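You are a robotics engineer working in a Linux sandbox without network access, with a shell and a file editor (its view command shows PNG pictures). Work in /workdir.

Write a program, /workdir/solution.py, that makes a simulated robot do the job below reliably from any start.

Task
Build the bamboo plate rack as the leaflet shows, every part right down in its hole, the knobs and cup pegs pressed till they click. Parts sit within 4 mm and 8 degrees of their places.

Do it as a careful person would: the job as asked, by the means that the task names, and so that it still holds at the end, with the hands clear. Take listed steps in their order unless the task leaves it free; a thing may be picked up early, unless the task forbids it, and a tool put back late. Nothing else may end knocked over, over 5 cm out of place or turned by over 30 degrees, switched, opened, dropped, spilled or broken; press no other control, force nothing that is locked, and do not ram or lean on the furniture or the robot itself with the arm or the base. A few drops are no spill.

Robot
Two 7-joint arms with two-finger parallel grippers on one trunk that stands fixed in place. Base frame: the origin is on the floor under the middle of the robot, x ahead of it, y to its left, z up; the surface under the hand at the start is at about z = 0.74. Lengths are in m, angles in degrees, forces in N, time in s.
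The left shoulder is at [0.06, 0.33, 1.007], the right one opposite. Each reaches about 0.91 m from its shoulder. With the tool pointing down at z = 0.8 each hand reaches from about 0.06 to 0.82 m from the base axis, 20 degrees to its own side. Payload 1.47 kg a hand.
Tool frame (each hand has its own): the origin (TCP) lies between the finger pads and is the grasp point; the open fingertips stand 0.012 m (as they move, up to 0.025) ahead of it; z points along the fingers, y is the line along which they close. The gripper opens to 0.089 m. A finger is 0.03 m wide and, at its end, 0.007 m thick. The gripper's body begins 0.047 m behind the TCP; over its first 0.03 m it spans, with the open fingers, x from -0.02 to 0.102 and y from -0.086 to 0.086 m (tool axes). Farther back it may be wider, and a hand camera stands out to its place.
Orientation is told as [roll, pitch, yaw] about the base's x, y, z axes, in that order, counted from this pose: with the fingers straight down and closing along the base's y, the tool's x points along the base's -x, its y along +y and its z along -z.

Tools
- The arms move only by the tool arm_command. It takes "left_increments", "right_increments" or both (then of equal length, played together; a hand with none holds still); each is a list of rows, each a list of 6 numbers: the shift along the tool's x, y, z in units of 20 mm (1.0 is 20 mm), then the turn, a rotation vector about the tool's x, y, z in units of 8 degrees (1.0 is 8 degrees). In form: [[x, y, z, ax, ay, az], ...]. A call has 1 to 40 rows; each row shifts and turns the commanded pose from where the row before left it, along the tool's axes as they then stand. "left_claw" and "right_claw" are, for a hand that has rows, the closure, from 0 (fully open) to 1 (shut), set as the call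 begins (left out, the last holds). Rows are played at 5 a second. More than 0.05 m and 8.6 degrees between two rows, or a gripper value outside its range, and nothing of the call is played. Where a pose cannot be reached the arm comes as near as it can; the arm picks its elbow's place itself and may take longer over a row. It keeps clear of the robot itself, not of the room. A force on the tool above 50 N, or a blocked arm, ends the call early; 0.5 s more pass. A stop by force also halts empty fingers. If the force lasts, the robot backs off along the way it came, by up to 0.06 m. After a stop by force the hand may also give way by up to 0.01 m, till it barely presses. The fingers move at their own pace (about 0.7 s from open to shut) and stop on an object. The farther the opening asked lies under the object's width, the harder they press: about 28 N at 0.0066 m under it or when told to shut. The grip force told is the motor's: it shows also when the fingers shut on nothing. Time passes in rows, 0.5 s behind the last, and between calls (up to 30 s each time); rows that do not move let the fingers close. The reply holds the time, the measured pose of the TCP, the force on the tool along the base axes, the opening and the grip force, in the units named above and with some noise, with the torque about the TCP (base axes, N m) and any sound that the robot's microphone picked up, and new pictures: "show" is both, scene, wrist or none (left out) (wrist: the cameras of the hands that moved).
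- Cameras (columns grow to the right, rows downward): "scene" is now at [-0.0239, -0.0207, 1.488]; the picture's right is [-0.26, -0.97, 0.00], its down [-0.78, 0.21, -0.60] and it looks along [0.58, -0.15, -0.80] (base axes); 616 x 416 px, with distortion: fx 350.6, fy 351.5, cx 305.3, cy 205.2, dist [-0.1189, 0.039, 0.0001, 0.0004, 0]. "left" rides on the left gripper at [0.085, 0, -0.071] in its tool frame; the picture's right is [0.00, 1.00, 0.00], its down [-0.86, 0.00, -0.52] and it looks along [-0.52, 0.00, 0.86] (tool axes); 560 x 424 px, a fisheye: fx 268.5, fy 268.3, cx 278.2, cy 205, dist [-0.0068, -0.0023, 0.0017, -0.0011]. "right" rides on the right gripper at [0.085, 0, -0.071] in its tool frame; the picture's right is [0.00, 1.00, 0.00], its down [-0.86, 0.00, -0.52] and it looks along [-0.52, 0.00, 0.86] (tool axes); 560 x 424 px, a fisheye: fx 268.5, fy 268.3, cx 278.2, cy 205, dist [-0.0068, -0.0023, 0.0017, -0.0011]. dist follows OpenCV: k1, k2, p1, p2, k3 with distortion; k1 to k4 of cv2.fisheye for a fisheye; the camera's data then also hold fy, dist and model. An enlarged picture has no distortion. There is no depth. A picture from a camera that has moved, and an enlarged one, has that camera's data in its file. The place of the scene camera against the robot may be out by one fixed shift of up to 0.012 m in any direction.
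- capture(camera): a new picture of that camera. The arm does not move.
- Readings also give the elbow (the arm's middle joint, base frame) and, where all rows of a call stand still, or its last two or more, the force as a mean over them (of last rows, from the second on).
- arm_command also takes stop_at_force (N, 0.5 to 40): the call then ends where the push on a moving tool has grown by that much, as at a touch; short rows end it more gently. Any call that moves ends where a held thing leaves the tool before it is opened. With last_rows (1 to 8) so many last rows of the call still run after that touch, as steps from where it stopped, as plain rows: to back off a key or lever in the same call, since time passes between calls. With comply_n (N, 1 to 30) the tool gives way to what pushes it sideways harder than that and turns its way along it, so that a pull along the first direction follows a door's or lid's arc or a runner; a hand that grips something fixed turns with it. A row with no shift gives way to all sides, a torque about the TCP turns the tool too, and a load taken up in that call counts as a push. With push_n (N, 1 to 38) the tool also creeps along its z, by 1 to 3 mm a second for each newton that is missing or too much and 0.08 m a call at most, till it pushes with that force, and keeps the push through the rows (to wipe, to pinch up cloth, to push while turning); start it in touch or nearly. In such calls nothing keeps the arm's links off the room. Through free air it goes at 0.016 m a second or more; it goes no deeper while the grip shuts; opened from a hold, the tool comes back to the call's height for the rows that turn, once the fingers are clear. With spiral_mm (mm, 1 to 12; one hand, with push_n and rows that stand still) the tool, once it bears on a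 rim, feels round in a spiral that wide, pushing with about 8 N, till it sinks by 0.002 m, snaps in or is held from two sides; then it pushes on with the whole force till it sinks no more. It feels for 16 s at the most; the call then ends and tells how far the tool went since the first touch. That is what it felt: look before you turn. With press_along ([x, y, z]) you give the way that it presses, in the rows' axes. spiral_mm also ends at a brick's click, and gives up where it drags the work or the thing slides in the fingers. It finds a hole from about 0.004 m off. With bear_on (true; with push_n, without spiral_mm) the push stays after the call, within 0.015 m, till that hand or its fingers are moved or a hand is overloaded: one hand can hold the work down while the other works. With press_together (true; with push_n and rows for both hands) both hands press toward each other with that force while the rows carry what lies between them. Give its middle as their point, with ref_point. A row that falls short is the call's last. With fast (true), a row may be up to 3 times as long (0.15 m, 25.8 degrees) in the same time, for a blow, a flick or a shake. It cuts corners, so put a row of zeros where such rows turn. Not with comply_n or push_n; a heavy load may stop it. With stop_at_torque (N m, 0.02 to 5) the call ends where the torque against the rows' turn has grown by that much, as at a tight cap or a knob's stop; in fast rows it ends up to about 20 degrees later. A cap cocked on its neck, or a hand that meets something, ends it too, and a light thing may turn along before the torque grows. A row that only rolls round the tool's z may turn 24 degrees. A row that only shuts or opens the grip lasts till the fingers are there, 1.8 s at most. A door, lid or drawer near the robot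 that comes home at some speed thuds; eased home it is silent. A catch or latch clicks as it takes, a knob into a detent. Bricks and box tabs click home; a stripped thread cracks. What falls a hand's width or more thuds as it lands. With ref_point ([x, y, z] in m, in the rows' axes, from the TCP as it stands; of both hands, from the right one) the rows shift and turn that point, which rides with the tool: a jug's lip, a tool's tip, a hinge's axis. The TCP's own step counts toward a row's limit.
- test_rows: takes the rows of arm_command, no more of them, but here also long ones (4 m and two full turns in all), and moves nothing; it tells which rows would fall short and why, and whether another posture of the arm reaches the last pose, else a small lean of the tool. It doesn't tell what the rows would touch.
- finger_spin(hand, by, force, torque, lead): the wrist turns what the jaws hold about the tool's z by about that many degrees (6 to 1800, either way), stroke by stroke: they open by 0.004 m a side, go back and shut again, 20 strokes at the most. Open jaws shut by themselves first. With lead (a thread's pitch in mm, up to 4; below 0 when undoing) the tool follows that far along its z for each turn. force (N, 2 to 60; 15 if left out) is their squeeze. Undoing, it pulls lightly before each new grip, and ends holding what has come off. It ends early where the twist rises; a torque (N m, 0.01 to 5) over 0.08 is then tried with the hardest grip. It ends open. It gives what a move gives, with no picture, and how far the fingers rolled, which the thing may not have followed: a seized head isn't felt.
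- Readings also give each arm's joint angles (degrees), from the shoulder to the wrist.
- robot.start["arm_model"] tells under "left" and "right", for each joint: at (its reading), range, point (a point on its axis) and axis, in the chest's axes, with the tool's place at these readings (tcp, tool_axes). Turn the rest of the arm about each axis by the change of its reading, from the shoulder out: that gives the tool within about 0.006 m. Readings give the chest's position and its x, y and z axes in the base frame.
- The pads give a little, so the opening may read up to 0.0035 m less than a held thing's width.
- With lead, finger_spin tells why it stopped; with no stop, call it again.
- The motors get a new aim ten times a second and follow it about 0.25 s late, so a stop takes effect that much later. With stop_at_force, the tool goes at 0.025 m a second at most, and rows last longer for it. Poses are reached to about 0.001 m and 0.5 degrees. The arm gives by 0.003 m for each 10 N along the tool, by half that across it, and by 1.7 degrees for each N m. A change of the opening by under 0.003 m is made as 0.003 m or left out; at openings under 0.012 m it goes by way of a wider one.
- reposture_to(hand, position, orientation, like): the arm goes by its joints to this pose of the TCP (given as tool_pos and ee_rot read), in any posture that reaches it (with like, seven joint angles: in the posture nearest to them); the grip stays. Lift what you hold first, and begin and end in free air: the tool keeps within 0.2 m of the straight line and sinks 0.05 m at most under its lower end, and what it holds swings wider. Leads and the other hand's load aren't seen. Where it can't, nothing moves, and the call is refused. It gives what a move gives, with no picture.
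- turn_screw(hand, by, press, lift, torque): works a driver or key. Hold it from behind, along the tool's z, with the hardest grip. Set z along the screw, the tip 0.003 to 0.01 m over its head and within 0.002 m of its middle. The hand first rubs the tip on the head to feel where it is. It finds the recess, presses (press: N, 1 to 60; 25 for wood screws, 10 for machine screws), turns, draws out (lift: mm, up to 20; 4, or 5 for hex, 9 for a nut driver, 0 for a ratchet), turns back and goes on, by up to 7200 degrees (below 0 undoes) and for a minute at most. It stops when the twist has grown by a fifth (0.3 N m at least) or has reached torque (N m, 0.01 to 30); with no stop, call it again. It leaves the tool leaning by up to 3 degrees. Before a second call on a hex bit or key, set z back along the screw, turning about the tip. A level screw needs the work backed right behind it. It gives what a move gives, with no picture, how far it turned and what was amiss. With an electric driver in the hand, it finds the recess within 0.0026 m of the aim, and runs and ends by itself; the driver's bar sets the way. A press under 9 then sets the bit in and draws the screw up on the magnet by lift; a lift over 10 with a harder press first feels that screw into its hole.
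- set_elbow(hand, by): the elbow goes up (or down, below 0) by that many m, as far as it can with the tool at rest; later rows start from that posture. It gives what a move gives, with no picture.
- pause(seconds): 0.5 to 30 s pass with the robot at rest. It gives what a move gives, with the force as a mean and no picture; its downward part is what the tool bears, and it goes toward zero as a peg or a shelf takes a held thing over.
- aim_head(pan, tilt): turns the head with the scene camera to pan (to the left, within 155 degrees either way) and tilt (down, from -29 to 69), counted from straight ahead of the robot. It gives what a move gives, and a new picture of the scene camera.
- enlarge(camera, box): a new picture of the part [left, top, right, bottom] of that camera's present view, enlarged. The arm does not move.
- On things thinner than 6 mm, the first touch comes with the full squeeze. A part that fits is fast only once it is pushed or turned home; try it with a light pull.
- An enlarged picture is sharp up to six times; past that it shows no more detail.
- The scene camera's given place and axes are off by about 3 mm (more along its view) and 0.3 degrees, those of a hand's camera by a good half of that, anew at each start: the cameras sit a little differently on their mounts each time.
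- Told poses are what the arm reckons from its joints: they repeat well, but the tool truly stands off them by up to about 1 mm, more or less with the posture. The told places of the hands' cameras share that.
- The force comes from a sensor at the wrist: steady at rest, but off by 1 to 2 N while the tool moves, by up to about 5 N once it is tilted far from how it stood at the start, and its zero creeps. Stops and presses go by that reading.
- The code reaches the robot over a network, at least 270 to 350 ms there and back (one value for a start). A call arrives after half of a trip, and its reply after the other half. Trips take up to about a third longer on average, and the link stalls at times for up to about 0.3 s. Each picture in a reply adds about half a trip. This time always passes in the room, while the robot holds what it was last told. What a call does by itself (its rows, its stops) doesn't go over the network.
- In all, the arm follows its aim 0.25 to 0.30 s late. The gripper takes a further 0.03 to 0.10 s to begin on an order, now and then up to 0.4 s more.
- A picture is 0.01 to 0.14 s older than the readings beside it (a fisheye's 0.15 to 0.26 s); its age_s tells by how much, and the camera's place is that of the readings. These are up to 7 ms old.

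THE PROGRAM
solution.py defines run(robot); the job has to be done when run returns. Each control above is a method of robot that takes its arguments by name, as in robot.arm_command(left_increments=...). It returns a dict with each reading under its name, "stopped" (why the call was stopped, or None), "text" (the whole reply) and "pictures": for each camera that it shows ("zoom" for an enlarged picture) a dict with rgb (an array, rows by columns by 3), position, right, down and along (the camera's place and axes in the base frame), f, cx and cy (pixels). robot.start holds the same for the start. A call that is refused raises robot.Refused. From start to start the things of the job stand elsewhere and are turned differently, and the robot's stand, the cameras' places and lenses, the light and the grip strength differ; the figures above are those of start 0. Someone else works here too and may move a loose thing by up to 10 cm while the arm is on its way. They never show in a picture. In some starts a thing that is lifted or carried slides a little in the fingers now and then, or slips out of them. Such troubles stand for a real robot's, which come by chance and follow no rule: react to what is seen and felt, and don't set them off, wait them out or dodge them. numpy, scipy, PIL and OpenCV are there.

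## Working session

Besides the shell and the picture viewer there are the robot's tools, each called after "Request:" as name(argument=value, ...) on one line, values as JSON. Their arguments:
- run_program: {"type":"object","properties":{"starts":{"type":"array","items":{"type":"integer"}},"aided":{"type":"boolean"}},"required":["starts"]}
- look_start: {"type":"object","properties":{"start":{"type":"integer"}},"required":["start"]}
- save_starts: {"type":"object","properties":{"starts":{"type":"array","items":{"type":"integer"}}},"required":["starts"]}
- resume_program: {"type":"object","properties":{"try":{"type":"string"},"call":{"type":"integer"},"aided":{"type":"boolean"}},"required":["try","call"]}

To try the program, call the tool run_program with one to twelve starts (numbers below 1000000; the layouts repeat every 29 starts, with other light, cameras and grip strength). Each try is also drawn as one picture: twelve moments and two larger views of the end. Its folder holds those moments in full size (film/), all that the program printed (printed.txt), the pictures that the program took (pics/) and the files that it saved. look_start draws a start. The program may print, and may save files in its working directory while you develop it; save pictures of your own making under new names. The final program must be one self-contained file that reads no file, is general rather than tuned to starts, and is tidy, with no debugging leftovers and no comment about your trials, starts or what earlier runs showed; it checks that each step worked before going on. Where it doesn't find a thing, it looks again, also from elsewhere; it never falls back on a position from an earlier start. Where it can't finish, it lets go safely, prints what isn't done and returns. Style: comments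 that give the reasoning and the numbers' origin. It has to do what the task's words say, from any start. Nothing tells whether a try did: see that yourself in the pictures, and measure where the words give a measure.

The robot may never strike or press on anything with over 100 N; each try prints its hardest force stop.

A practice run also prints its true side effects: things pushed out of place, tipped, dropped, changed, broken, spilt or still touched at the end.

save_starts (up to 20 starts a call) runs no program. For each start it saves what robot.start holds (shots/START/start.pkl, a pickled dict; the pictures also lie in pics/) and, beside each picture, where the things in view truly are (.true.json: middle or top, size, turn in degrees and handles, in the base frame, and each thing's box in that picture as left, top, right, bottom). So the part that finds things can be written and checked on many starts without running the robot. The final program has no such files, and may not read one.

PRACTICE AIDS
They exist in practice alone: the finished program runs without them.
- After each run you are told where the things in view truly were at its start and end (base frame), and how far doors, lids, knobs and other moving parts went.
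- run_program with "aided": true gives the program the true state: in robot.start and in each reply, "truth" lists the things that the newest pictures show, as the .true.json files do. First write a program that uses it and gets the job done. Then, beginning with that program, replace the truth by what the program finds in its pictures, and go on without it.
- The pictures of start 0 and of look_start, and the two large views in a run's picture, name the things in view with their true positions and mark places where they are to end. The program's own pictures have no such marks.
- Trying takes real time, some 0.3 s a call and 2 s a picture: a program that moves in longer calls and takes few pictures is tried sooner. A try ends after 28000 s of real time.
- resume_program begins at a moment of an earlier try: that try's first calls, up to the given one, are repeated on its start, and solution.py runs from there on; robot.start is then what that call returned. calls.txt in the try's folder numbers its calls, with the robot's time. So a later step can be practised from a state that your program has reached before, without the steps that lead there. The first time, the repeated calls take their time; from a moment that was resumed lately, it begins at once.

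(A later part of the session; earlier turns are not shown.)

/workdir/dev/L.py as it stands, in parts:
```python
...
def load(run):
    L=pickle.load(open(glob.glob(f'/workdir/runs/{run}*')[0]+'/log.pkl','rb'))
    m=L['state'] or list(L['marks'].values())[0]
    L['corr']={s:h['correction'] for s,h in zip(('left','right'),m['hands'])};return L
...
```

```bash
cd /workdir && cat src/c_hand.py
```

```text
# ----------------------------------------------------------------------------
# The hands
# ----------------------------------------------------------------------------

WIDE_OPEN = 88.7 * MM
STILL = [0.0] * 6


def tool(x=0.0, y=0.0, z=0.0, yaw=0.0, tilt=0.0, roll=0.0):
    """A tool pose. With all angles 0 the fingers point down and the camera is on the
    robot's side of them; tilt points the fingers away from the camera."""
    return pose(x, y, z, yaw, -tilt, roll) @ np.diag([-1.0, 1, -1, 1])


def fingertip(opening):
    """How far the fingertips stand ahead of the TCP: they swing on links, from 12 mm when
    wide open to 24.5 mm when nearly shut."""
    return 24.5 * MM - 12.5 * MM * ((opening - 8 * MM) / (WIDE_OPEN - 8 * MM)) ** 2


def hand_boxes(opening):
    """The hand as boxes (low and high corner) in the tool frame, measured in side views."""
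    half, tip = opening / 2 / MM, fingertip(opening) / MM
    finger = [((-16, half, tip - 14), (16, half + 8, tip)),
              ((-16, half, tip - 44), (16, half + 14, tip - 14)),
              ((-14, half, -42), (14, half + 32, -18)),                 # knuckle
              ((-14, 0, -80), (14, min(half + 52, 90), -38))]           # links
    mirrored = [((a[0], -b[1], a[2]), (b[0], -a[1], b[2])) for a, b in finger]
    body = [((-24, -53, -65), (31, 53, -47)), ((-38, -53, -160), (38, 53, -65)),
            ((72, -15, -103), (112, 15, -66)),                          # camera
            ((-58, -15, -135), (90, 15, -85)),                          # its strut, and a block behind
            ((-60, -60, -300), (60, 60, -160))]                         # wrist
    return np.array(finger + mirrored + body) * MM


def box_gaps(boxes, points):
    """Distance of each point from the nearest box."""
    outside = np.maximum(np.maximum(boxes[:, 0] - points[:, None], points[:, None] - boxes[:, 1]), 0)
    return np.sqrt((outside ** 2).sum(axis=2).min(axis=1))


def clearance(T, opening, balls, load=None):
    """The least gap, up to 30 mm, between the balls and a hand at T with the balls `load` in it."""
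    local = apply(inv(T), balls[:, :3])
    near = (np.abs(local - [0.02, 0, -0.13]) < [0.13, 0.13, 0.2]).all(axis=1)
    gap = np.min(box_gaps(hand_boxes(opening), local[near]) - balls[near, 3], initial=30 * MM)
    if load is not None:
        near = ((local > load[:, :3].min(axis=0) - 0.07) & (local < load[:, :3].max(axis=0) + 0.07)).all(axis=1)
        apart = np.linalg.norm(local[near, None] - load[:, :3], axis=2) - balls[near, 3:] - load[:, 3]
        gap = np.min(apart, initial=gap)
    return gap


def lowest(T, opening):
    """Height of the lowest corner of a hand at T."""
    return T[2, 3] + (hand_boxes(opening) * T[2, :3]).min(axis=1).sum(axis=1).min()


class Hand:
    """One arm with its gripper and camera.

    The robot takes steps from the pose it was last told, so that pose is tracked in `aim`.
    """

    def __init__(self, robot, side):
        self.robot, self.side, self.reply = robot, side, robot.start
        self.sign = 1 if side == "left" else -1
        self.shoulder = np.array([0.06, 0.33 * self.sign, 1.007])
        self.aim = self.now
        self.lens = {k: v for k, v in robot.start["pictures"][side].items() if k != "rgb"}
        self.mount = inv(self.now) @ View(robot.start["pictures"][side]).told
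        self.correction = np.eye(4)       # of the camera's told pose; see Job.calibrate
        self.claw = 0.0
        self.load = None                  # the part that is held ...
        self.held = None                  # ... and its pose in the tool frame

    @property
    def now(self):
        roll, pitch, yaw = np.array(self.reply[self.side + "_ee_rot"]) * DEG
        return tool(*self.reply[self.side + "_tool_pos"], yaw, -pitch, roll)

    @property
    def opening(self):
        return self.reply[self.side + "_width"]

    def wrist(self, T):
        """From the shoulder to the middle of the wrist, which lies 247 mm behind the TCP and
        76 mm off the tool's axis, toward the shoulder (from the arm model)."""
        back = T[:3, 3] - 0.247 * T[:3, 2] - self.shoulder
        return back - 0.076 * unit(back - T[:3, 2] * (back @ T[:3, 2]))

    def stance(self, T):
        """T as (x, y, z, lean about x, lean about y, yaw), and how far the last joint is wound.

        That joint's two stops meet where the camera points at the shoulder, so the yaw
        is counted on from there; between such stances the hand never turns through a stop.
        """
        turn = Rotation.from_matrix((T @ inv(tool()))[:3, :3])
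        _, _, z, w = turn.as_quat()
        yaw = 2 * np.arctan2(z, w)
        lean = (turn * Rotation.from_rotvec([0, 0, -yaw])).as_rotvec()
        bearing = np.arctan2(*self.wrist(T)[1::-1])
        wind = (yaw - bearing) % (2 * np.pi)
        return np.r_[T[:3, 3], lean[:2], bearing + wind], wind

    def way(self, start, goal, step, turn=7.5 * DEG):
        """Poses on the straight way from start to goal, at most `step` and `turn` apart."""
        a, b = self.stance(start)[0], self.stance(goal)[0]
        if Rotation.from_matrix((inv(start) @ goal)[:3, :3]).magnitude() < 10 * DEG:
            b[5] = a[5] + (b[5] - a[5] + np.pi) % (2 * np.pi) - np.pi      # a small turn stays small
        count = max(np.linalg.norm((b - a)[:3]) / step, np.linalg.norm((b - a)[3:]) / turn, 1e-3)
        return [twist([*s[:5], 0]) @ tool(yaw=s[5]) for s in np.linspace(a, b, int(np.ceil(count)) + 1)[1:]]

    def rows(self, goals, step, turn=7.5 * DEG):
        """The robot's rows (units of 20 mm and 8 degrees) from `aim` through the goals."""
        poses = [self.aim]
        for goal in goals:
            poses += self.way(poses[-1], goal, step, turn)
        steps = [inv(a) @ b for a, b in zip(poses, poses[1:])]
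        return [np.r_[s[:3, 3] / 0.02, Rotation.from_matrix(s[:3, :3]).as_rotvec() / (8 * DEG)].tolist() for s in steps]

    def play(self, rows, **options):
        self.reply = self.robot.arm_command(**{self.side + "_increments": rows, self.side + "_claw": self.claw}, **options)
        return self.reply["stopped"]

    def can_reach(self, *goals):
        rows = self.rows(goals, 0.3, 60 * DEG)
        return "fall short" not in self.robot.test_rows(**{self.side + "_increments": rows})["text"]

    def move(self, *goals, step=40 * MM, settle=0):
        """Through free air. Two rows to settle bring the arm to rest for a picture."""
        rows = self.rows(goals, step) + [STILL] * settle
        for k in range(0, len(rows), 40):
            if self.play(rows[k:k + 40]):
                self.aim = self.now
                raise Trouble(f"the {self.side} hand was stopped: {self.reply['stopped']}")
        # The arm lands within about 0.3 mm, at random. What is left over, visit after visit,
        # is an error in `aim`, so a share of it is taken over.
        miss = inv(goals[-1]) @ self.now
        miss = np.r_[miss[:3, 3], Rotation.from_matrix(miss[:3, :3]).as_rotvec()]
        self.aim = goals[-1] @ twist(miss * 0.25 * (settle > 0))
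        if np.linalg.norm(miss[:3]) > 5 * MM or np.linalg.norm(miss[3:]) > 3 * DEG:
            self.aim = self.now
            raise Trouble(f"the {self.side} hand fell short of its goal")

    def feel(self, goal, force, step=2 * MM):
        """Straight toward goal till the push has grown by `force`; tells whether it did.

        The arm stops 0.25 s late and gives 0.3 mm a newton: at 2 mm a row that adds 8 N.
        """
        start, rows = self.aim, self.rows([goal], step)
        touched = any(self.play(rows[k:k + 40], stop_at_force=force) for k in range(0, len(rows), 40))
        self.aim = goal
        if touched:                       # the aim then stays on the line, level with the tool
            along = unit(goal[:3, 3] - start[:3, 3])
            self.aim = moved(goal, *along * ((self.now[:3, 3] - goal[:3, 3]) @ along))
        return touched

    def set_opening(self, opening):
        """Takes effect with the next move."""
        self.claw = float(np.clip(1 - opening / WIDE_OPEN, 0, 1))

    def grip(self, opening):
        self.set_opening(opening)
        self.play([STILL] * 3)

    def reposture(self, goal):
        """Into the posture with the elbow up and over the hand, whatever the start was."""
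        roll, pitch, yaw = Rotation.from_matrix((goal @ inv(tool()))[:3, :3]).as_euler("xyz", degrees=True)
        self.reply = self.robot.reposture_to(hand=self.side, position=goal[:3, 3].tolist(),
                                             orientation=[roll, pitch, yaw], like=[0, -20, 0, 120, 0, 80, -140])
        self.aim = goal

    def look(self):
        return View(self.robot.capture(camera=self.side)["pictures"][self.side], self.correction)

    def zoom(self, points):
        """An enlarged picture that takes in the points, as far as the camera sees them."""
        pixels = to_pixels(self.lens, apply(inv(self.now @ self.mount @ self.correction), points))
        size = np.array([560, 424])
        low, high = np.clip(pixels.min(axis=0), 0, size), np.clip(pixels.max(axis=0), 0, size)
        half = int(np.clip((high - low).max() / 2 + 8, 45, 150))
        u, v = np.clip((low + high) / 2, half, size - half).astype(int).tolist()
        reply = self.robot.enlarge(camera=self.side, box=[u - half, v - half, u + half, v + half])
        return View(reply["pictures"]["zoom"], self.correction)


class Trouble(Exception):
    """A step went wrong in a way that calls for a fresh look."""
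```

```bash
cd /workdir && cat src/d_job.py
```

```text
# ----------------------------------------------------------------------------
# The parts, and how each is taken
# ----------------------------------------------------------------------------

class Kind:
    """What is known of a kind of part.

    width: between the pads.  grips: tool poses in the part's frame.  turns: the turns about its
    z that leave it alike.  depth: how far it goes into its seat.  hover: height of its foot over
    the seat's rim for the last look.  clicks: whether it has to be pressed home.
    """

    def __init__(self, name, shape, width, grips, turns, depth, hover, clicks=False):
        self.name, self.shape, self.width, self.grips = name, shape, width * MM, grips
        self.turns = [pose(yaw=a * DEG) for a in turns]
        self.depth, self.hover, self.clicks = depth * MM, hover * MM, clicks
        self.loose_grip = self.width + 18 * MM       # room for 9 mm of error on either side


def upright_grips(lowest_corner, width, tilts, yaw=0):
    """Grips from above that keep the pads' lowest corner that many mm over the part's foot."""
    tip = fingertip(width * MM)
    return [tool(z=lowest_corner * MM + tip * np.cos(t) + 16 * MM * abs(np.sin(t)), yaw=yaw * DEG, tilt=t)
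            for t in np.array(tilts) * DEG]


ANY_TURN = range(0, 360, 15)
POSTS = Kind("post", POST, 18, upright_grips(74, 18, (0, 8, 15, 22, 30)), ANY_TURN, 18, 20)
PEGS = Kind("cup peg", PEG, 14, upright_grips(20, 14, (0, 8, 15, 22, 30)), ANY_TURN, 15, 18, clicks=True)
KNOBS = Kind("knob", KNOB, 24, upright_grips(2.5, 24, (0, 8, 15, 22, 30)), ANY_TURN, 8, 25, clicks=True)
POTS = Kind("pot", POT, 50, upright_grips(55, 50, (0, 10, 20)), ANY_TURN, 18, 25)
RAILS = Kind("cup rail", RAIL, 26, upright_grips(3, 26, (0, 8, 15, -8), yaw=90), (0, 180), 24, 12)
# A hoop's round bar may be taken at any roll; it lies 9 mm behind the fingertips.
HOOPS = Kind("hoop", HOOP, 8, [tool(z=HOOP.bar, tilt=t * DEG, roll=r * DEG) @ pose(z=-15 * MM)
                               for r in (-20, -12, 12, 20) for t in (0, 10, -10)], (0, 180), 18, 15)


class Thing:
    """Something on the bench. It may sit on another thing, and then moves with that."""

    def __init__(self, balls, local, parent=None, kind=None, sunk=0.0):
        self.balls, self.local, self.parent, self.kind = balls, local, parent, kind
        self.sunk = sunk                  # how deep it stands in a hole
        self.seated = False

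    @property
    def pose(self):
        return self.local if self.parent is None else self.parent.pose @ self.local

    @pose.setter
    def pose(self, T):
        self.local = T if self.parent is None else inv(self.parent.pose) @ T


def new_part(kind, local, parent=None, sunk=0.0):
    return Thing(kind.shape.balls, local, parent, kind, sunk)


def level(T, z):
    return pose(T[0, 3], T[1, 3], z, yaw_of(T))


# ----------------------------------------------------------------------------
# The job
# ----------------------------------------------------------------------------

BENCH = ((0.2, 0.85), (-0.7, 0.55))       # the part of the bench that the arms reach
LOOKOUT = 1.08                            # height of the TCP for wide looks and at rest


class Job:
    def __init__(self, robot):
        self.left, self.right = self.hands = Hand(robot, "left"), Hand(robot, "right")
        self.things = []
        self.frame = self.rail = None

    # ---- where things are ----

    def obstacles(self, *skip):
        skip += tuple(hand.load for hand in self.hands)
        return np.vstack([np.zeros((0, 4))] + [placed_balls(t.pose, t.balls) for t in self.things if t not in skip])

    def hider(self, hand, *skip, floor=0.0):
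        """What the hand's camera can't see: behind the hand, behind other things, under `floor`."""
        balls, to_tool = self.obstacles(*skip), inv(hand.now)
        if hand.load is not None and hand.load not in skip:
            balls = np.vstack([balls, placed_balls(hand.now @ hand.held, hand.load.balls)])
        boxes = hand_boxes(hand.opening)[:10] + np.array([[-MM], [MM]])

        def hidden(eye, points):
            ends = np.vstack([points, eye])
            near = balls[box_gaps(np.array([[ends.min(axis=0), ends.max(axis=0)]]), balls[:, :3]) < balls[:, 3]]
            rays, centres = unit(points - eye), near[:, :3] - eye
            ahead = np.minimum(rays @ centres.T, np.linalg.norm(points - eye, axis=1)[:, None])
            behind_ball = ((centres ** 2).sum(axis=1) + ahead * (ahead - 2 * rays @ centres.T) < near[:, 3] ** 2)
            start = apply(to_tool, eye)
            share = (boxes - start) / (apply(to_tool, points) - start + 1e-9)[:, None, None]
            enter, leave = share.min(axis=2).max(axis=2), share.max(axis=2).min(axis=2)
            return behind_ball.any(axis=1) | ((enter < leave) & (enter < 1)).any(axis=1) | (points[:, 2] < floor)

        return hidden

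    def facing(self, hand, x, y, z, wind=30 * DEG):
        """Fingers down, the camera toward the shoulder but `wind` short of the last joint's stop."""
        return tool(x, y, z, np.arctan2(y - hand.shoulder[1], x - hand.shoulder[0]) + hand.sign * wind)

    def rest(self, hand):
        return self.facing(hand, 0.36, 0.44 * hand.sign, LOOKOUT)

    def wide_views(self, hand, spots):
        views = []
        for x, y in spots:
            self.travel(hand, self.facing(hand, x, y, LOOKOUT), WIDE_OPEN)
            views.append(hand.look())
        return views

    def survey(self):
        for hand in self.hands:
            hand.reposture(self.rest(hand))
        left = self.wide_views(self.left, [(0.38, 0.36), (0.42, 0.1)])
        right = self.wide_views(self.right, [(0.36, -0.46), (0.42, -0.22)])
        score, T = find_frame(left[1:] + right[1:], BENCH)
        print(f"frame {score:.2f}")
        self.frame = Thing(FRAME_BALLS, T)
        score, T = find_leaflet(left[1:] + right[1:], T[:2, 3:] + [[0.09, 0.26], [-0.2, 0.1]])
        print(f"leaflet {score:.2f}")
        self.things += [self.frame, Thing(LEAFLET_BALLS, T)]
        score, T = find_rail(left[1:] + right[1:], BENCH)
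        print(f"rail {score:.2f}")
        self.rail = new_part(RAILS, T)
        self.things.append(self.rail)
        for views, balls, items in ((left, HOOP_STAND_BALLS, [(HOOPS, s) for s in HOOP_SPOTS]),
                                    (right, PEG_STAND_BALLS, [(POSTS, s) for s in POST_SPOTS] + [(PEGS, s) for s in PEG_SPOTS])):
            score, T = find_stand(views, [(kind.shape, spot) for kind, spot in items], BENCH)
            print(f"stand {score:.2f}")
            stand = Thing(balls, T)
            self.things += [stand] + [new_part(kind, spot, stand, STAND_TOP - spot[2, 3]) for kind, spot in items]
        for score, T in find_knobs(right, BENCH, 2):
            print(f"knob {score:.2f}")
            self.things.append(new_part(KNOBS, T))
        score, T = find_pot(right, BENCH)
        print(f"pot {score:.2f}")
        self.things.append(new_part(POTS, T))

    def calibrate(self, hand):
        """A camera sits up to 3 mm off its told place, and the holes have 0.5 mm of play. So the
        frame's holes are seen from three sides, and one pose of the frame and one correction
        of the camera are fitted to all three pictures."""
        holes, matches = Holes(frame_holes()), []
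        centre = self.frame.pose[:3, 3]
        toward = unit(centre[:2] - hand.shoulder[:2])
        spot = hand.shoulder[:2] + toward * min(np.linalg.norm(centre[:2] - hand.shoulder[:2]) - 0.04, 0.6)
        for wind, z in ((30, 0.97), (120, 0.97), (210, 1.0)):
            self.travel(hand, self.facing(hand, *spot, z, wind * DEG), WIDE_OPEN)
            view = hand.zoom(apply(self.frame.pose, holes.points))
            fit = Fit([view], holes, self.frame.pose, (5 * MM, 5 * MM, 3 * MM, 0.5 * DEG, 0.5 * DEG, 3 * DEG),
                      {0: 12 * MM, 1: 12 * MM, 5: 3 * DEG}, hidden=self.hider(hand, self.frame))
            if fit.support < 0.6:
                raise Trouble("the frame isn't where it was")
            matches += fit.matches
            self.frame.pose = level(fit.pose, FRAME_TOP)

        def errors(x):
            frame, residuals = self.frame.pose @ pose(x[0], x[1], 0, x[2]), []
            for (view, points, pixels, across), slip in zip(matches, x[9:].reshape(-1, 6)):
                seen = view.project(apply(frame, points), view.told @ twist(x[3:9]) @ twist(slip))
                residuals.append(((seen - pixels) * across).sum(axis=1) / 0.6)
            # The mount errs by about 2 mm and 0.2 degrees, the arm by 0.3 mm from pose to pose.
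            prior = [2 * MM] * 3 + [0.2 * DEG] * 3 + ([0.3 * MM] * 3 + [0.04 * DEG] * 3) * len(matches)
            return np.concatenate(residuals + [x[3:] / prior])

        x = least_squares(errors, np.zeros(9 + 6 * len(matches)), x_scale=MM).x
        hand.correction = twist(x[3:9])
        self.frame.pose = self.frame.pose @ pose(x[0], x[1], 0, x[2])

    # ---- moving ----

    def travel(self, hand, goal, opening=None):
        """Up, across and down by the lowest way that is clear, drawn back from the leaflet if need be."""
        balls = self.obstacles()
        load = None if hand.load is None else placed_balls(hand.held, hand.load.balls[::2])
        if load is None and opening is not None:
            hand.set_opening(opening)
        widest = hand.opening if load is not None else max(hand.opening, opening or 0)
        ends = hand.aim, goal
        needed = min([14 * MM] + [0.7 * clearance(T, widest, balls, load) for T in ends])
        best = None
        for height in span(min(T[2, 3] for T in ends), 1.16, 15 * MM):
            for back in (0, 0.06, 0.12):
                a, b = [moved(T, z=max(height - T[2, 3], 0)) for T in ends]
                middle = hand.way(a, b, 0.02)
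                goals = [a, moved(middle[len(middle) // 2], x=-back), b] if back else [a, b]
                poses = [T for p, q in zip(goals, goals[1:]) for T in hand.way(p, q, 15 * MM)]
                if max(np.linalg.norm(hand.wrist(T)) for T in poses) > 0.645:
                    continue
                gap = min(clearance(T, widest, balls, load) for T in poses)
                if best is None or gap > best[0]:
                    best = gap, goals
                if gap >= needed:
                    break
            if best and best[0] >= needed:
                break
        if best is None or best[0] < min(needed, 2 * MM):
            raise Trouble(f"the {hand.side} hand has no clear way")
        # The arm rounds corners by about the length of a row; a row of rest keeps them sharp.
        a, *between, b = best[1]
        goals = ([a, a] if a[2, 3] > hand.aim[2, 3] else []) + between + ([b, b] if b[2, 3] > goal[2, 3] else [])
        hand.move(*goals, goal, settle=2)

    def make_room_for(self, hand):
        other = self.left if hand is self.right else self.right
        if np.linalg.norm(other.aim[:3, 3] - self.rest(other)[:3, 3]) > 0.02:
            self.travel(other, self.rest(other))

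    def strain(self, hand, T, rise, opening, balls):
        """How awkward it is for the hand to come down by `rise` to T; inf if it can't."""
        stretch = max(np.linalg.norm(hand.wrist(moved(T, z=z))) for z in (0, rise))
        wind = hand.stance(T)[1]
        slack = min(wind, 2 * np.pi - wind)
        if stretch > 0.642 or slack < 4 * DEG or lowest(T, opening) < TABLE + 1.5 * MM:
            return np.inf
        gap = min(clearance(moved(T, z=z), opening, balls) for z in (0, 20 * MM, 45 * MM))
        if gap < MM:
            return np.inf
        return (4 * max(1 - gap / (15 * MM), 0) ** 2 + max((stretch - 0.61) / 0.025, 0) ** 2
                + 2 * max(1 - slack / (30 * DEG), 0) ** 2 + (lean_of(T @ inv(tool())) / (30 * DEG)) ** 2
                + 0.3 * (slack / np.pi) ** 2)

    def plan(self, part, parent, seat):
        """The easiest (hand, grip, turn at the part, turn at the seat) that the arm can reach."""
        kind, options = part.kind, []
        at_part, at_seat = self.obstacles(part), self.obstacles(part, parent)
        for hand in self.hands:
            for grip in kind.grips:
                takes = [self.strain(hand, part.pose @ turn @ grip, self.rise(part, grip), kind.loose_grip, at_part)
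                         for turn in kind.turns]
                if min(takes) == np.inf:
                    continue
                puts = [self.strain(hand, parent.pose @ seat @ turn @ grip, kind.depth + kind.hover,
                                    kind.width + 10 * MM, at_seat) for turn in kind.turns]
                crossing = np.clip(-5 * hand.sign * part.pose[1, 3], -0.5, 1)      # each arm keeps to its side
                options += [(takes[i] + puts[j] + crossing, hand, grip, kind.turns[i], kind.turns[j])
                            for i in np.argsort(takes)[:2] for j in np.argsort(puts)[:2]]
        return sorted([o for o in options if o[0] < np.inf], key=lambda o: o[0])

    def rise(self, part, grip):
        """How far over its grip the hand waits, so that the fingertips clear the part by 12 mm."""
        top = placed_balls(part.pose, part.balls)[:, 2:].sum(axis=1).max()
        return max(top + 12 * MM - lowest(part.pose @ grip, part.kind.loose_grip), 30 * MM)

    # ---- one part ----

    def outline_of(self, kind, free=None):
        return Holes(RAIL.post_holes + RAIL.peg_holes) if kind is RAILS else kind.shape

    def sight(self, hand, part, reach):
        """Fits the part, as it stands on the bench or in its stand, in an enlarged picture."""
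        balls = placed_balls(part.pose, part.balls)
        view = hand.zoom(np.vstack([balls[:, :3] + s * (balls[:, 3:] + reach) for s in np.r_[np.eye(3), -np.eye(3)]]))
        turns = len(part.kind.turns) == 2
        return Fit([view], self.outline_of(part.kind), part.pose,
                   (5 * MM, 5 * MM, 0.3 * MM, 0.4 * DEG, 0.4 * DEG, 4 * DEG * turns),
                   {0: reach, 1: reach, **({5: 5 * DEG} if turns else {})},
                   hidden=self.hider(hand, part, part.parent, floor=part.pose[2, 3] + part.sunk + MM * (part.sunk > 0) - 5 * MM * (part.sunk == 0)))

    def take(self, hand, part, grip, turn):
        kind, rise = part.kind, self.rise(part, grip)
        self.travel(hand, moved(part.pose @ turn @ grip, z=rise), kind.loose_grip)
        fit = self.sight(hand, part, 12 * MM)
        if fit.support < 0.5:
            raise Trouble(f"the {kind.name} isn't where it was")
        if part.parent is not None:       # the stand is where its parts are
            part.parent.pose = level(fit.pose @ inv(part.local), TABLE)
        part.pose = fit.pose
        goal = part.pose @ turn @ grip
        hand.move(moved(goal, z=rise - 8 * MM), step=10 * MM)
        if hand.feel(goal, 5, step=5 * MM):
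            hand.move(moved(goal, z=rise), step=10 * MM)
            raise Trouble(f"the fingers met something on their way to the {kind.name}")
        before = hand.now
        hand.grip(0)
        if not self.holds(hand, kind):
            hand.grip(kind.loose_grip)
            hand.move(moved(goal, z=rise), step=10 * MM)
            raise Trouble(f"the fingers missed the {kind.name}")
        # The pads centre the part between them; along them it stays where it stood.
        offset = (inv(before) @ goal)[:3, 3] * [1, 0, 1]
        hand.load, hand.held = part, pose(*offset) @ inv(grip)
        hand.move(moved(hand.aim, z=part.sunk + 15 * MM), step=6 * MM, settle=2)
        self.fit_in_hand(hand, hand.zoom(apply(hand.now @ hand.held, part.balls[:, :3])))

    def holds(self, hand, kind):
        return kind.width - 4.5 * MM < hand.opening < kind.width + 3.5 * MM

    def fit_in_hand(self, hand, view):
        part, kind = hand.load, hand.load.kind
        fit = Fit([view], self.outline_of(kind), hand.now @ hand.held,
                  (0.5 * MM, 0.5 * MM, 0.5 * MM, 1 * DEG, 0.4 * DEG, 0.4 * DEG), axes=hand.now @ pose(z=10 * MM),
                  hidden=self.hider(hand, part))
        hand.held = inv(hand.now) @ fit.pose
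        return fit

    def put(self, hand, parent, seat, turn):
        part, kind = hand.load, hand.load.kind

        def goal(height=0.0):
            return moved(parent.pose @ seat @ turn @ inv(hand.held), z=height)

        self.travel(hand, goal(kind.depth + kind.hover))
        target = parent.pose @ seat
        rim = apply(target, ring(0, 0, kind.depth, 0.05, 8))
        holes = Holes(frame_holes() + [(*POT_SEAT, 0, 26 * MM)] if parent is self.frame else RAIL.post_holes + RAIL.peg_holes)
        if kind is RAILS:
            rim = apply(parent.pose, [[0.01, 0.08, 0], [0.01, -0.08, 0], [-0.07, 0, 0]])
        view = hand.zoom(np.vstack([rim, apply(hand.now @ hand.held, part.balls[:, :3])]))
        self.fit_in_hand(hand, view)
        fit = Fit([view], holes, level(parent.pose, parent.pose[2, 3]), (3 * MM, 3 * MM, 0.4 * MM, 0.1 * DEG, 0.1 * DEG, 0.5 * DEG),
                  {0: 5 * MM, 1: 5 * MM}, axes=pose(*rim.mean(axis=0)), hidden=self.hider(hand, parent, self.frame))
        if fit.support < 0.5:
            raise Trouble("the rack isn't where it was")
        parent.pose = fit.pose
        hand.move(goal(kind.depth + 4 * MM), step=6 * MM, settle=1)
        hand.feel(goal(-6 * MM), 4)
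        gap = hand.now[2, 3] - goal()[2, 3]
        print(f"{kind.name}: {gap / MM:.1f} mm over its seat")
        if gap > kind.depth - 2 * MM and not kind.clicks:
            raise Trouble("on the rim")
        if kind.clicks:
            hand.feel(moved(hand.aim, z=-gap - 12 * MM), 25, step=MM)
            gap = hand.now[2, 3] - goal()[2, 3]
            print(f"{kind.name}: pressed, {gap / MM:.1f} mm over its seat")
        part.parent, part.sunk = parent, kind.depth
        part.pose = hand.now @ hand.held
        hand.load = None
        hand.grip(kind.width + 10 * MM)
        hand.move(moved(hand.aim, z=self.rise(part, inv(hand.held))), step=12 * MM, settle=2)
        balls = placed_balls(part.pose, part.balls)
        view = hand.zoom(np.vstack([balls[:, :3] + s * (balls[:, 3:] + 5 * MM) for s in np.r_[np.eye(3), -np.eye(3)]]))
        fit = Fit([view], self.outline_of(kind), parent.pose @ seat @ turn, (0.5 * MM, 0.5 * MM, 5 * MM, 1 * DEG, 1 * DEG, 0.3 * DEG), {2: 10 * MM},
                  hidden=self.hider(hand, part, parent, self.frame, floor=target[2, 3] + (kind.depth if kind not in (RAILS, KNOBS) else -0.01)))
        part.local, part.seated = seat, True

    def steps(self):
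        """The leaflet's steps 2 to 7 as (kind, what it goes on, its pose there)."""
        x = POST_SEATS[0][0]
        return ([(POSTS, self.frame, pose(*s, -POSTS.depth)) for s in POST_SEATS]
                + [(RAILS, self.frame, pose(x, 0, 110 * MM - POSTS.depth))]
                + [(KNOBS, self.rail, pose(*h[:3])) for h in RAIL.post_holes]
                + [(PEGS, self.rail, pose(h[0], h[1], h[2] - PEGS.depth)) for h in RAIL.peg_holes]
                + [(HOOPS, self.frame, pose(*s, -HOOPS.depth)) for s in HOOP_SEATS[::-1]]
                + [(POTS, self.frame, pose(*POT_SEAT, -POTS.depth))])

    def choose(self, kind, parent, seat):
        parts = sorted([t for t in self.things if t.kind is kind and not t.seated], key=lambda t: t.pose[0, 3])
        options = sorted([(*o, part) for part in parts[:2] for o in self.plan(part, parent, seat)], key=lambda o: o[0])
        for cost, hand, grip, turn, seat_turn, part in options[:12]:
            self.make_room_for(hand)
            take, put = part.pose @ turn @ grip, parent.pose @ seat @ seat_turn @ grip
            above = moved(take, z=self.rise(part, grip))
            if hand.can_reach(above, take, above, moved(put, z=kind.depth + kind.hover), put):
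                return hand, part, grip, turn, seat_turn
        raise Trouble(f"no hand reaches a {kind.name} and its seat")

    def step(self, kind, parent, seat):
        hand, part, grip, turn, seat_turn = self.choose(kind, parent, seat)
        self.take(hand, part, grip, turn)
        self.put(hand, parent, seat, seat_turn)

    def prepare(self):
        self.survey()
        for hand in self.hands[::-1]:
            self.make_room_for(hand)
            self.calibrate(hand)
```

```bash
cd /workdir && cat build.py dev/wrap.py dev/L.py tr.sh fits.sh dev/t6.py
```

```text
"""build.py [until] [run step] -> development solution.py;  build.py final -> the plain program"""
import sys,pickle,base64,zlib,glob
src=''.join(open(f).read() for f in sorted(glob.glob('/workdir/src/*.py')))
a=sys.argv[1:]
if a[:1]==['final']:
    open('/workdir/solution.py','w').write(src);sys.exit()
until=int(a[0]) if a else 99;state='';base=0
if len(a)>1:
    run=glob.glob(f'/workdir/runs/{a[1]}*')[0]
    m=pickle.load(open(run+'/log.pkl','rb'))['marks'][int(a[2])];base=m['call']
    state=base64.b64encode(zlib.compress(pickle.dumps(m))).decode();print('resume',run.split('/')[-1],'call',base)
open('/workdir/solution.py','w').write(src+f'\nUNTIL={until}\nBASE={base}\nSTATE={state!r}\n'+open('/workdir/dev/wrap.py').read())


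# ---- development harness (not part of the final program) ----
import pickle, re, os, base64, zlib, sys, traceback
class Logged:
    def __init__(self, robot):
        self.robot, self.start, self.log = robot, robot.start, []
        self.Refused = robot.Refused
        self.trace = open('trace.txt', 'w')
    def note(self, *a):
        print(*a, file=self.trace, flush=True)
    def __getattr__(self, name):
        def call(**k):
            r = getattr(self.robot, name)(**k)
            self.log.append((name, k, r))
            side = 'left' if 'left_increments' in k or k.get('hand') == 'left' or k.get('camera') == 'left' else 'right'
            extra = [l for l in r['text'].split('\n') if not re.match(r'(left_|right_|time_s|chest|head pan|\w+ joints allow)', l)]
            o = {a: b for a, b in k.items() if not a.endswith('increments')}
            if name in ('arm_command', 'reposture_to', 'pause'):
                self.note('%d t=%.1f %s n=%d' % (len(self.log) + BASE, r['time_s'], side[0], len(k.get(side + '_increments', []))), r[side + '_tool_pos'], r[side + '_ee_rot'], 'F', r[side + '_force'], 'w', r[side + '_width'], r[side + '_gripper_force'],
                          {a[-8:]: (round(b, 2) if isinstance(b, float) else b) for a, b in o.items()}, 'J', r[side + '_joint angles'], ' '.join(extra)[:260])
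            else:
                self.note(len(self.log) + BASE, name, o, ' '.join(extra)[:200] if name == 'test_rows' else '')
            return r
        return call
def overlay(fit,view=None,scale=1):
    view=view or fit.views[0]
    im=np.clip(view.rgb,0,255).astype(np.uint8).copy()
    im=cv2.resize(im,None,fx=scale,fy=scale,interpolation=cv2.INTER_CUBIC) if scale!=1 else im
    _,px,_,_=fit.outline(view)
    for u,v in (px+0.5)*scale-0.5: cv2.circle(im,(int(round(u*16)),int(round(v*16))),12,(255,0,0),-1,cv2.LINE_AA,4)
    for vw,_,m,_ in fit.matches:
        if vw is view:
            for u,v in (m+0.5)*scale-0.5: cv2.circle(im,(int(round(u*16)),int(round(v*16))),12,(0,255,255),-1,cv2.LINE_AA,4)
    return im
def fmt(c): return '[%.2f %.2f %.2f | %.2f %.2f %.2f]'%(*(c[:3]/MM),*(c[3:]/DEG))
KINDS = {k.name: k for k in (POSTS, PEGS, KNOBS, POTS, RAILS, HOOPS)}
class Pk(pickle.Pickler):
    def persistent_id(self, o):
        if isinstance(o, Kind): return 'kind:' + o.name
        if isinstance(o, Logged): return 'robot'
        if o is Job or o is Hand or o is Thing: return 'class:' + o.__name__
def snapshot(job):
    def thing(t):
        d = dict(t.__dict__); d['kind'] = t.kind and t.kind.name; d['parent'] = None if t.parent is None else job.things.index(t.parent)
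        if t.kind: del d['balls']
        return d
    return dict(things=[thing(t) for t in job.things], frame=job.things.index(job.frame), rail=job.things.index(job.rail),
                hands=[dict(aim=h.aim, correction=h.correction, claw=h.claw, lens=h.lens, mount=h.mount) for h in job.hands])
def restore(job, s):
    job.things = [Thing.__new__(Thing) for _ in s['things']]
    for t, d in zip(job.things, s['things']):
        t.__dict__.update(d); t.kind = KINDS.get(d['kind']); t.parent = None if d['parent'] is None else job.things[d['parent']]
        if t.kind: t.balls = t.kind.shape.balls
    job.frame, job.rail = job.things[s['frame']], job.things[s['rail']]
    for h, d in zip(job.hands, s['hands']): h.__dict__.update(d)
def run(robot):
    import time
    state = pickle.loads(zlib.decompress(base64.b64decode(STATE))) if STATE else None
    if state: robot.start['pictures'] = {h: dict(d['lens'], rgb=np.zeros((2, 2, 3))) for h, d in zip(('left', 'right'), state['hands'])}
    R = Logged(robot); marks = {}; count = [0]
    init = Fit.__init__
    def logged_fit(self, *a, **k):
        t = time.time(); init(self, *a, **k); count[0] += 1
        name = 'fit_%03d_%d_%s' % (len(R.log) + BASE, count[0], sys._getframe(1).f_code.co_name)
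        R.note('   ', name, self.shape.look, fmt(self.change), 'sp', fmt(self.spread), 'sup %.2f sw %.2f n=%d %.1fs' % (self.support, self.swell / MM, sum(len(m[1]) for m in self.matches), time.time() - t))
        cv2.imwrite(name + '.jpg', overlay(self)[::-1, ::-1, ::-1], [cv2.IMWRITE_JPEG_QUALITY, 92])
    Fit.__init__ = logged_fit
    move = Hand.move
    def logged_move(self, *g, **k):
        try: move(self, *g, **k)
        finally:
            m = inv(g[-1]) @ self.now; R.note('      miss', fmt(np.r_[m[:3, 3], Rotation.from_matrix(m[:3, :3]).as_rotvec()]))
    Hand.move = logged_move
    job = Job(R)
    try:
        if state: restore(job, state)
        DEV(job, R, state, marks)
    except Exception:
        print(traceback.format_exc()[-1500:])
    finally:
        Fit.__init__, Hand.move = init, move
        pickle.dump(dict(start=robot.start, log=R.log, marks=marks, base=BASE, state=state), open('log.pkl', 'wb'))
def DEV(job, R, state, marks):
    if not state:
        job.prepare()
        for h in job.hands: R.note('correction', h.side, fmt(np.r_[h.correction[:3, 3], Rotation.from_matrix(h.correction[:3, :3]).as_rotvec()]))
    for k, step in enumerate(job.steps()):
        marks[k] = dict(snapshot(job), call=len(R.log) + BASE, step=k)
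        if state and k < state['step']: continue
        if k >= UNTIL: break
        R.note('==== step', k, step[0].name, 'call', len(R.log) + BASE)
        job.step(*step)
import pickle,json,time,sys,glob
exec(''.join(open(f).read() for f in sorted(glob.glob('/workdir/src/*.py')))+open('/workdir/dev/dbg.py').read())
def load(run):
    L=pickle.load(open(glob.glob(f'/workdir/runs/{run}*')[0]+'/log.pkl','rb'))
    m=L['state'] or list(L['marks'].values())[0]
    L['corr']={s:h['correction'] for s,h in zip(('left','right'),m['hands'])};return L
def rep(L,call): return L['log'][call-L['base']-1]
def view(L,call):
    n,k,r=rep(L,call);return View(list(r['pictures'].values())[0],L['corr'][k['camera']])
def now(L,call,side):
    r=rep(L,call)[2];a=np.array(r[side+'_ee_rot'])*DEG;return tool(*r[side+'_tool_pos'],a[2],-a[1],a[0])
def save(im,f='a.png'): cv2.imwrite('/workdir/v/'+f,np.ascontiguousarray(np.clip(im,0,255).astype(np.uint8)[...,::-1]))
#!/bin/bash
# tr.sh run [from] [to] [width]: trace without joints
d=$(ls -d /workdir/runs/$1* | head -1); sed -n "${2:-1},${3:-9999}p" $d/trace.txt | sed -E "s/ J \[[^]]*\]//; s/'(t_claw|t_claw|eft_claw|ght_claw)': /c/; s/stopped in row/STOP/; s/the force on the tool changed by as much as was asked; the command[^.]*\././; s/\{|\}|'//g; s/, /,/g" | cut -c1-${4:-200}
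#!/bin/bash
# fits.sh run cols size pattern...
d=$(ls -d /workdir/runs/$1* | head -1); c=$2; z=$3; shift 3; f=""; for p in "$@"; do f="$f $(ls -v $d/fit_$p*.jpg)"; done
python3 - $c $z $f <<'P'
import sys,cv2,numpy as np
exec(open('/workdir/dev/dbg.py').read())
ims=[]
for f in sys.argv[3:]:
    im=cv2.imread(f);cv2.putText(im,f.split('fit_',1)[1][:-4],(5,25),0,0.8,(255,255,255),2);ims.append(im)
cv2.imwrite('/workdir/v/a.png',sheet(ims,int(sys.argv[1]),int(sys.argv[2])))
P
# offline planner check on the saved layouts
import pickle,json,time,sys
exec(''.join(open('/workdir/src/'+f).read() for f in ('a_geometry.py','b_vision.py','c_hand.py','d_job.py')))
def truth(s):
    T={}
    for c in ['scene','left','right']:
        for t in json.load(open(f'/workdir/shots/{s}/pics/000_{c}.true.json'))['things']: T[(t['name'],tuple(t['centre']))]=t
    o={}
    for t in T.values(): o.setdefault(t['name'],[]).append(t)
    return o
class R: pass
LF=pickle.load(open('/workdir/dev/leaflets.pkl','rb'))
def world(s):
    r=R();r.start=pickle.load(open(f'/workdir/shots/{s}/start.pkl','rb'));T=truth(s);j=Job(r)
    t=T['plate rack frame'][0];j.frame=Thing(FRAME_BALLS,pose(*t['centre'][:2],FRAME_TOP,(t['yaw']+90)*DEG));j.things+=[j.frame,Thing(LEAFLET_BALLS,LF[s] if s not in(3,6,13) else pose(t['centre'][0]+0.16,t['centre'][1]-0.06,TABLE))]
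    t=T['cup rail'][0];j.rail=new_part(RAILS,pose(*t['centre'][:2],TABLE,(t['yaw']+90)*DEG));j.things.append(j.rail)
    t=T['plate hoop'];st=Thing(HOOP_STAND_BALLS,pose(*np.mean([h['centre'] for h in t],0)[:2],TABLE,t[0]['yaw']*DEG));j.things+=[st]+[new_part(HOOPS,p,st,STAND_TOP-p[2,3]) for p in HOOP_SPOTS]
    t=T['rack post'];a=(T['cup peg'][0]['yaw']+90)*DEG;st=Thing(PEG_STAND_BALLS,pose(*np.mean([h['centre'] for h in t],0)[:2],TABLE,a)@pose(-0.06));j.things+=[st]+[new_part(k,p,st,STAND_TOP-p[2,3]) for k,P in((POSTS,POST_SPOTS),(PEGS,PEG_SPOTS)) for p in P]
    j.things+=[new_part(KNOBS,pose(*k['centre'][:2],TABLE)) for k in T['post knob']]+[new_part(POTS,pose(*T['spoon pot'][0]['centre'][:2],TABLE))]
    return j
if __name__=='__main__':
  for s in map(int,sys.argv[1:]):
    j=world(s);o=[];t0=time.time()
    for kind,parent,seat in j.steps():
        parts=sorted([t for t in j.things if t.kind is kind and not t.seated],key=lambda t:t.pose[0,3])
        ops=sorted([(*o_,p) for p in parts[:2] for o_ in j.plan(p,parent,seat)],key=lambda o:o[0])
        if not ops: o.append(kind.name[-4:]+':NONE');part=parts[0]
        else:
            c,h,g,a,b,part=ops[0];A=part.pose@a@g;B=parent.pose@seat@b@g
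            o.append('%s:%s%.1f l%d w%d/%d g%d/%d'%(kind.name[-4:],h.side[0],c,round(lean_of(g@inv(tool()))/DEG),h.stance(A)[1]/DEG,h.stance(B)[1]/DEG,clearance(A,kind.loose_grip,j.obstacles(part))/MM,clearance(B,kind.width+.01,j.obstacles(part,parent))/MM))
        part.parent,part.local,part.seated=parent,seat,True
    print(s,'%.0fs'%(time.time()-t0),' | '.join(o))
```

```bash
cd /workdir && ./tr.sh 009 1 200 330; python3 - <<'P'
import pickle
s=pickle.load(open('shots/0/start.pkl','rb'))
print(s.keys())
import pprint; pprint.pprint(s['arm_model'])
P
```

```text
==== step 2 cup rail call 55
56 test_rows  every row is in reach
57 t=131.8 r n=17 [0.3568,-0.1157,0.7988] [0.0,7.8,97.4] F [0.0,0.1,0.8] w 0.0435 0.0 c0.5 
      miss [-0.20 -0.83 0.04 | -0.01 -0.20 0.10]
58 enlarge camera: right,box: [131,49,431,349] 
    fit_058_1_sight hole [-0.48 -0.38 0.12 | 0.10 0.05 -0.11] sp [0.11 0.04 0.08 | 0.08 0.38 0.03] sup 1.00 sw -0.17 n=126 0.4s
59 t=133.7 r n=1 [0.3558,-0.1159,0.7911] [0.0,7.8,97.4] F [0.3,-0.4,0.3] w 0.0435 0.0 c0.5 
      miss [-0.48 -0.32 -0.17 | 0.04 -0.09 -0.01]
60 t=135.6 r n=5 [0.3562,-0.1162,0.769] [0.0,7.8,97.3] F [0.1,0.0,0.3] w 0.0435 0.1 c0.5,at_force: 5 
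61 t=137.5 r n=3 [0.356,-0.1162,0.7691] [0.0,7.8,97.3] F [0.0,0.1,0.8] w 0.026 27.8 c1.0 
62 t=139.3 r n=5 [0.3557,-0.1163,0.7838] [0.0,7.8,97.4] F [-0.2,0.1,-0.8] w 0.026 27.7 c1.0 
      miss [-0.14 -0.17 0.18 | 0.04 -0.09 -0.01]
63 enlarge camera: right,box: [130,54,430,354] 
    fit_063_2_fit_in_hand hole [0.17 -0.11 -0.15 | -0.01 0.03 0.01] sp [0.05 0.07 0.08 | 0.79 0.12 0.12] sup 0.98 sw -0.15 n=94 0.0s
64 t=142.9 r n=11 [0.5695,-0.0928,0.9329] [-0.1,8.0,90.6] F [0.0,-0.1,-0.8] w 0.026 27.7 c1.0 
      miss [-0.23 -0.16 -0.06 | 0.03 0.01 -0.08]
65 enlarge camera: right,box: [192,54,492,354] 
    fit_065_3_fit_in_hand hole [-0.08 0.18 0.26 | -0.14 -0.04 -0.06] sp [0.05 0.07 0.08 | 0.79 0.11 0.12] sup 0.99 sw -0.16 n=107 0.0s
    fit_065_4_put hole [-0.13 -0.02 -0.25 | 0.07 -0.02 0.04] sp [0.08 0.05 0.15 | 0.06 0.08 0.04] sup 0.99 sw -0.21 n=247 0.0s
66 t=145.0 r n=3 [0.5697,-0.0928,0.9247] [-0.1,8.0,90.6] F [-0.1,0.0,-0.5] w 0.026 28.2 c1.0 
      miss [-0.43 -0.25 0.09 | -0.07 0.05 -0.10]
67 t=149.2 r n=17 [0.5704,-0.0931,0.8971] [-0.1,7.8,90.6] F [-0.3,0.2,0.7] w 0.026 27.4 c1.0,at_force: 4 STOP 17 (right hand): the force on the tool changed by as much as was asked; the commanded pose now lies on the rows line,as far along as the tool got
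68 t=150.8 r n=3 [0.5704,-0.0931,0.8971] [-0.1,7.8,90.6] F [-0.1,0.4,0.4] w 0.0364 0.0 c0.59 
69 t=152.7 r n=5 [0.5699,-0.0925,0.9273] [-0.1,7.8,90.6] F [-0.2,-0.1,0.1] w 0.0364 0.2 c0.59 
      miss [-0.66 -0.44 -0.29 | -0.07 -0.15 -0.10]
70 enlarge camera: right,box: [128,46,428,346] 
    fit_070_5_put hole [0.23 0.14 0.07 | -0.04 0.51 0.10] sp [0.20 0.04 0.08 | 0.07 0.72 0.03] sup 0.98 sw -0.18 n=126 0.0s
==== step 3 knob call 70
71 test_rows  every row is in reach
72 t=158.2 r n=16 [0.3636,-0.3556,0.8018] [-0.1,0.2,29.9] F [-0.1,-0.1,0.3] w 0.0423 0.1 c0.53 
      miss [0.15 0.55 -0.58 | 0.10 0.20 0.10]
73 enlarge camera: right,box: [231,183,323,275] 
    fit_073_6_sight knob [0.46 1.71 -0.06 | 0.02 0.09 -0.00] sp [0.19 0.12 0.29 | 0.29 0.35 0.00] sup 0.90 sw -0.09 n=261 0.1s
74 t=159.8 r n=1 [0.3642,-0.3532,0.7935] [-0.1,0.2,30.0] F [-0.2,0.0,0.1] w 0.0423 0.0 c0.53 
      miss [-0.28 1.10 -0.34 | 0.16 0.13 0.00]
75 t=161.9 r n=6 [0.3641,-0.3538,0.7668] [-0.1,0.2,30.0] F [0.1,-0.1,0.3] w 0.0423 0.1 c0.53,at_force: 5 
76 t=163.8 r n=3 [0.3641,-0.3537,0.7667] [-0.1,0.2,29.9] F [0.1,-0.2,0.3] w 0.024 27.8 c1.0 
77 t=165.7 r n=5 [0.364,-0.3538,0.7816] [-0.2,0.2,29.9] F [0.1,0.2,0.3] w 0.024 27.9 c1.0 
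      miss [0.19 0.68 -0.15 | 0.26 0.13 0.10]
78 enlarge camera: right,box: [235,233,325,323] 
    fit_078_7_fit_in_hand knob [-0.74 0.16 -0.42 | 0.28 0.31 0.00] sp [0.34 0.08 0.34 | 0.46 0.37 0.40] sup 0.90 sw -0.09 n=206 0.0s
79 t=175.1 r n=40 [0.5304,0.011,0.9251] [0.3,0.1,-36.1] F [-0.3,-0.1,0.2] w 0.024 27.6 c1.0 
80 t=177.0 r n=7 [0.5634,0.0537,0.942] [0.2,-0.2,-2.1] F [0.1,0.1,0.5] w 0.024 28.0 c1.0 right hand out of reach,approached as far as the arm can: row 5 (row 5: joint 1 at its end (1 is at the shoulder); short by 0.005 m and 3.0 degrees)
      miss [3.71 -2.56 1.44 | 0.16 0.12 2.65]
81 enlarge camera: right,box: [190,126,378,314] 
    fit_081_8_fit_in_hand knob [-0.64 -0.42 -0.55 | 0.38 -0.10 0.00] sp [0.34 0.09 0.35 | 0.52 0.39 0.40] sup 0.60 sw -0.03 n=79 0.0s
    fit_081_9_put hole [0.22 0.40 0.35 | -0.03 0.00 0.32] sp [0.18 0.08 0.24 | 0.10 0.10 0.14] sup 0.93 sw -0.12 n=50 0.0s
82 t=179.5 r n=5 [0.5646,0.054,0.9205] [0.6,-0.4,-1.2] F [-0.3,0.4,0.4] w 0.024 27.5 c1.0 
      miss [2.14 -3.08 1.56 | 0.04 -0.22 2.08]
83 t=181.1 r n=9 [0.5646,0.0551,0.9188] [0.6,-0.4,-1.2] F [-0.1,0.1,1.0] w 0.024 28.4 c1.0,at_force: 4 STOP 4 (right hand): the force on the tool changed by as much as was asked; the commanded pose now lies on the rows line,as far along as the tool got
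84 t=186.2 r n=21 [0.5652,0.0569,0.9114] [1.4,-0.9,-1.2] F [-1.1,0.1,18.0] w 0.0231 28.3 c1.0,at_force: 25 
85 t=188.3 r n=3 [0.5649,0.0566,0.9116] [1.4,-0.9,-1.1] F [-0.2,0.0,0.3] w 0.0343 0.1 c0.62 
86 t=190.4 r n=6 [0.5651,0.0546,0.9347] [0.5,-0.2,-1.2] F [0.1,0.1,0.0] w 0.0343 0.1 c0.62 
      miss [1.18 -1.83 -0.22 | 0.14 -0.01 2.08]
87 enlarge camera: right,box: [238,200,328,290] 
    fit_087_10_put knob [0.00 -0.72 -6.65 | 0.08 -0.74 -0.00] sp [0.47 0.08 0.63 | 0.43 0.86 0.30] sup 0.52 sw -0.02 n=157 0.0s
==== step 4 knob call 87
88 test_rows  every row is in reach
89 t=193.4 r n=40 [0.5658,0.0536,0.9432] [0.5,-0.2,-1.2] F [-0.1,0.2,0.3] w 0.0423 0.1 c0.53 right hand out of reach,approached as far as the arm can: row 1 (row 1: joint 1 at its end (1 is at the shoulder); short by 0.007 m and 0.0 degrees)
90 t=197.3 r n=16 [0.4726,0.0722,0.7999] [0.3,0.4,-67.4] F [-1.1,0.2,2.4] w 0.0423 0.1 c0.53 stops so far: 1,the hardest at 50 N STOP 16 (right hand): the force on the tool passed its limit at 50 N (the readings are from after the stop); the commanded pose is now the measured one
      miss [-181.54 458.85 1.32 | -0.53 0.11 82.40]
dict_keys(['stopped', 'text', 'time_s', 'left_tool_pos', 'left_ee_rot', 'left_force', 'left_moment', 'left_width', 'left_gripper_force', 'left_joint angles', 'left_elbow', 'right_tool_pos', 'right_ee_rot', 'right_force', 'right_moment', 'right_width', 'right_gripper_force', 'right_joint angles', 'right_elbow', 'chest position', 'chest axes', 'head pan, tilt', 'pictures', 'arm_model'])
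{'left': {'at': [24.58, 6.95, 14.67, 89.85, -1.76, 83.46, -140.56],
          'axis': [[0.0, 0.0, -1.0],
                   [0.416, 0.9093, 0.0],
                   [-0.11, 0.0503, -0.9927],
                   [0.6311, 0.7751, -0.0307],
                   [-0.7681, 0.63, 0.1145],
                   [0.6341, 0.7732, -0.0002],
                   [0.0007, -0.0003, 1.0]],
          'point': [[0.06, 0.33, 0.0],
                    [0.06, 0.33, 0.0],
                    [0.0922, 0.3153, 0.2908],
                    [0.1326, 0.2822, 0.2847],
                    [0.404, 0.0626, 0.3224],
                    [0.404, 0.0626, 0.3224],
                    [0.4627, 0.0145, 0.2254]],
          'range': [[-175.0, 175.0],
                    [-116.0, 118.0],
                    [-175.0, 175.0],
                    [-3.0, 181.0],
                    [-175.0, 175.0],
                    [-95.0, 178.0],
                    [-175.0, 175.0]],
          'slides': [False, False, False, False, False, False, False],
          'tcp': [0.4626, 0.0145, 0.0756],
          'tool_axes': [[-1.0, -0.0014, 0.0007],
                        [-0.0014, 1.0, 0.0003],
                        [-0.0007, 0.0003, -1.0]]},
 'right': {'at': [-61.83, -23.56, 42.74, 113.36, 15.83, 84.62, 156.9],
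           'axis': [[0.0, 0.0, 1.0],
                    [0.8815, 0.4721, 0.0],
                    [-0.1887, 0.3524, 0.9166],
                    [0.3538, 0.8951, -0.2713],
                    [0.9159, -0.3904, -0.0939],
                    [0.3921, 0.9199, 0.0003],
                    [0.0, 0.0003, -1.0]],
           'point': [[0.06, -0.33, 0.0],
                     [0.06, -0.33, 0.0],
                     [0.0047, -0.2268, 0.2686],
                     [0.0528, -0.2411, 0.284],
                     [0.3812, -0.3581, 0.3261],
                     [0.3812, -0.3581, 0.3261],
                     [0.4511, -0.3879, 0.2291]],
           'range': [[-175.0, 175.0],
                     [-116.0, 118.0],
                     [-175.0, 175.0],
                     [-3.0, 181.0],
                     [-175.0, 175.0],
                     [-95.0, 178.0],
                     [-175.0, 175.0]],
           'slides': [False, False, False, False, False, False, False],
           'tcp': [0.4511, -0.3879, 0.0793],
           'tool_axes': [[-1.0, -0.0003, 0.0],
                         [-0.0003, 1.0, 0.0003],
                         [0.0, 0.0003, -1.0]]}}
```

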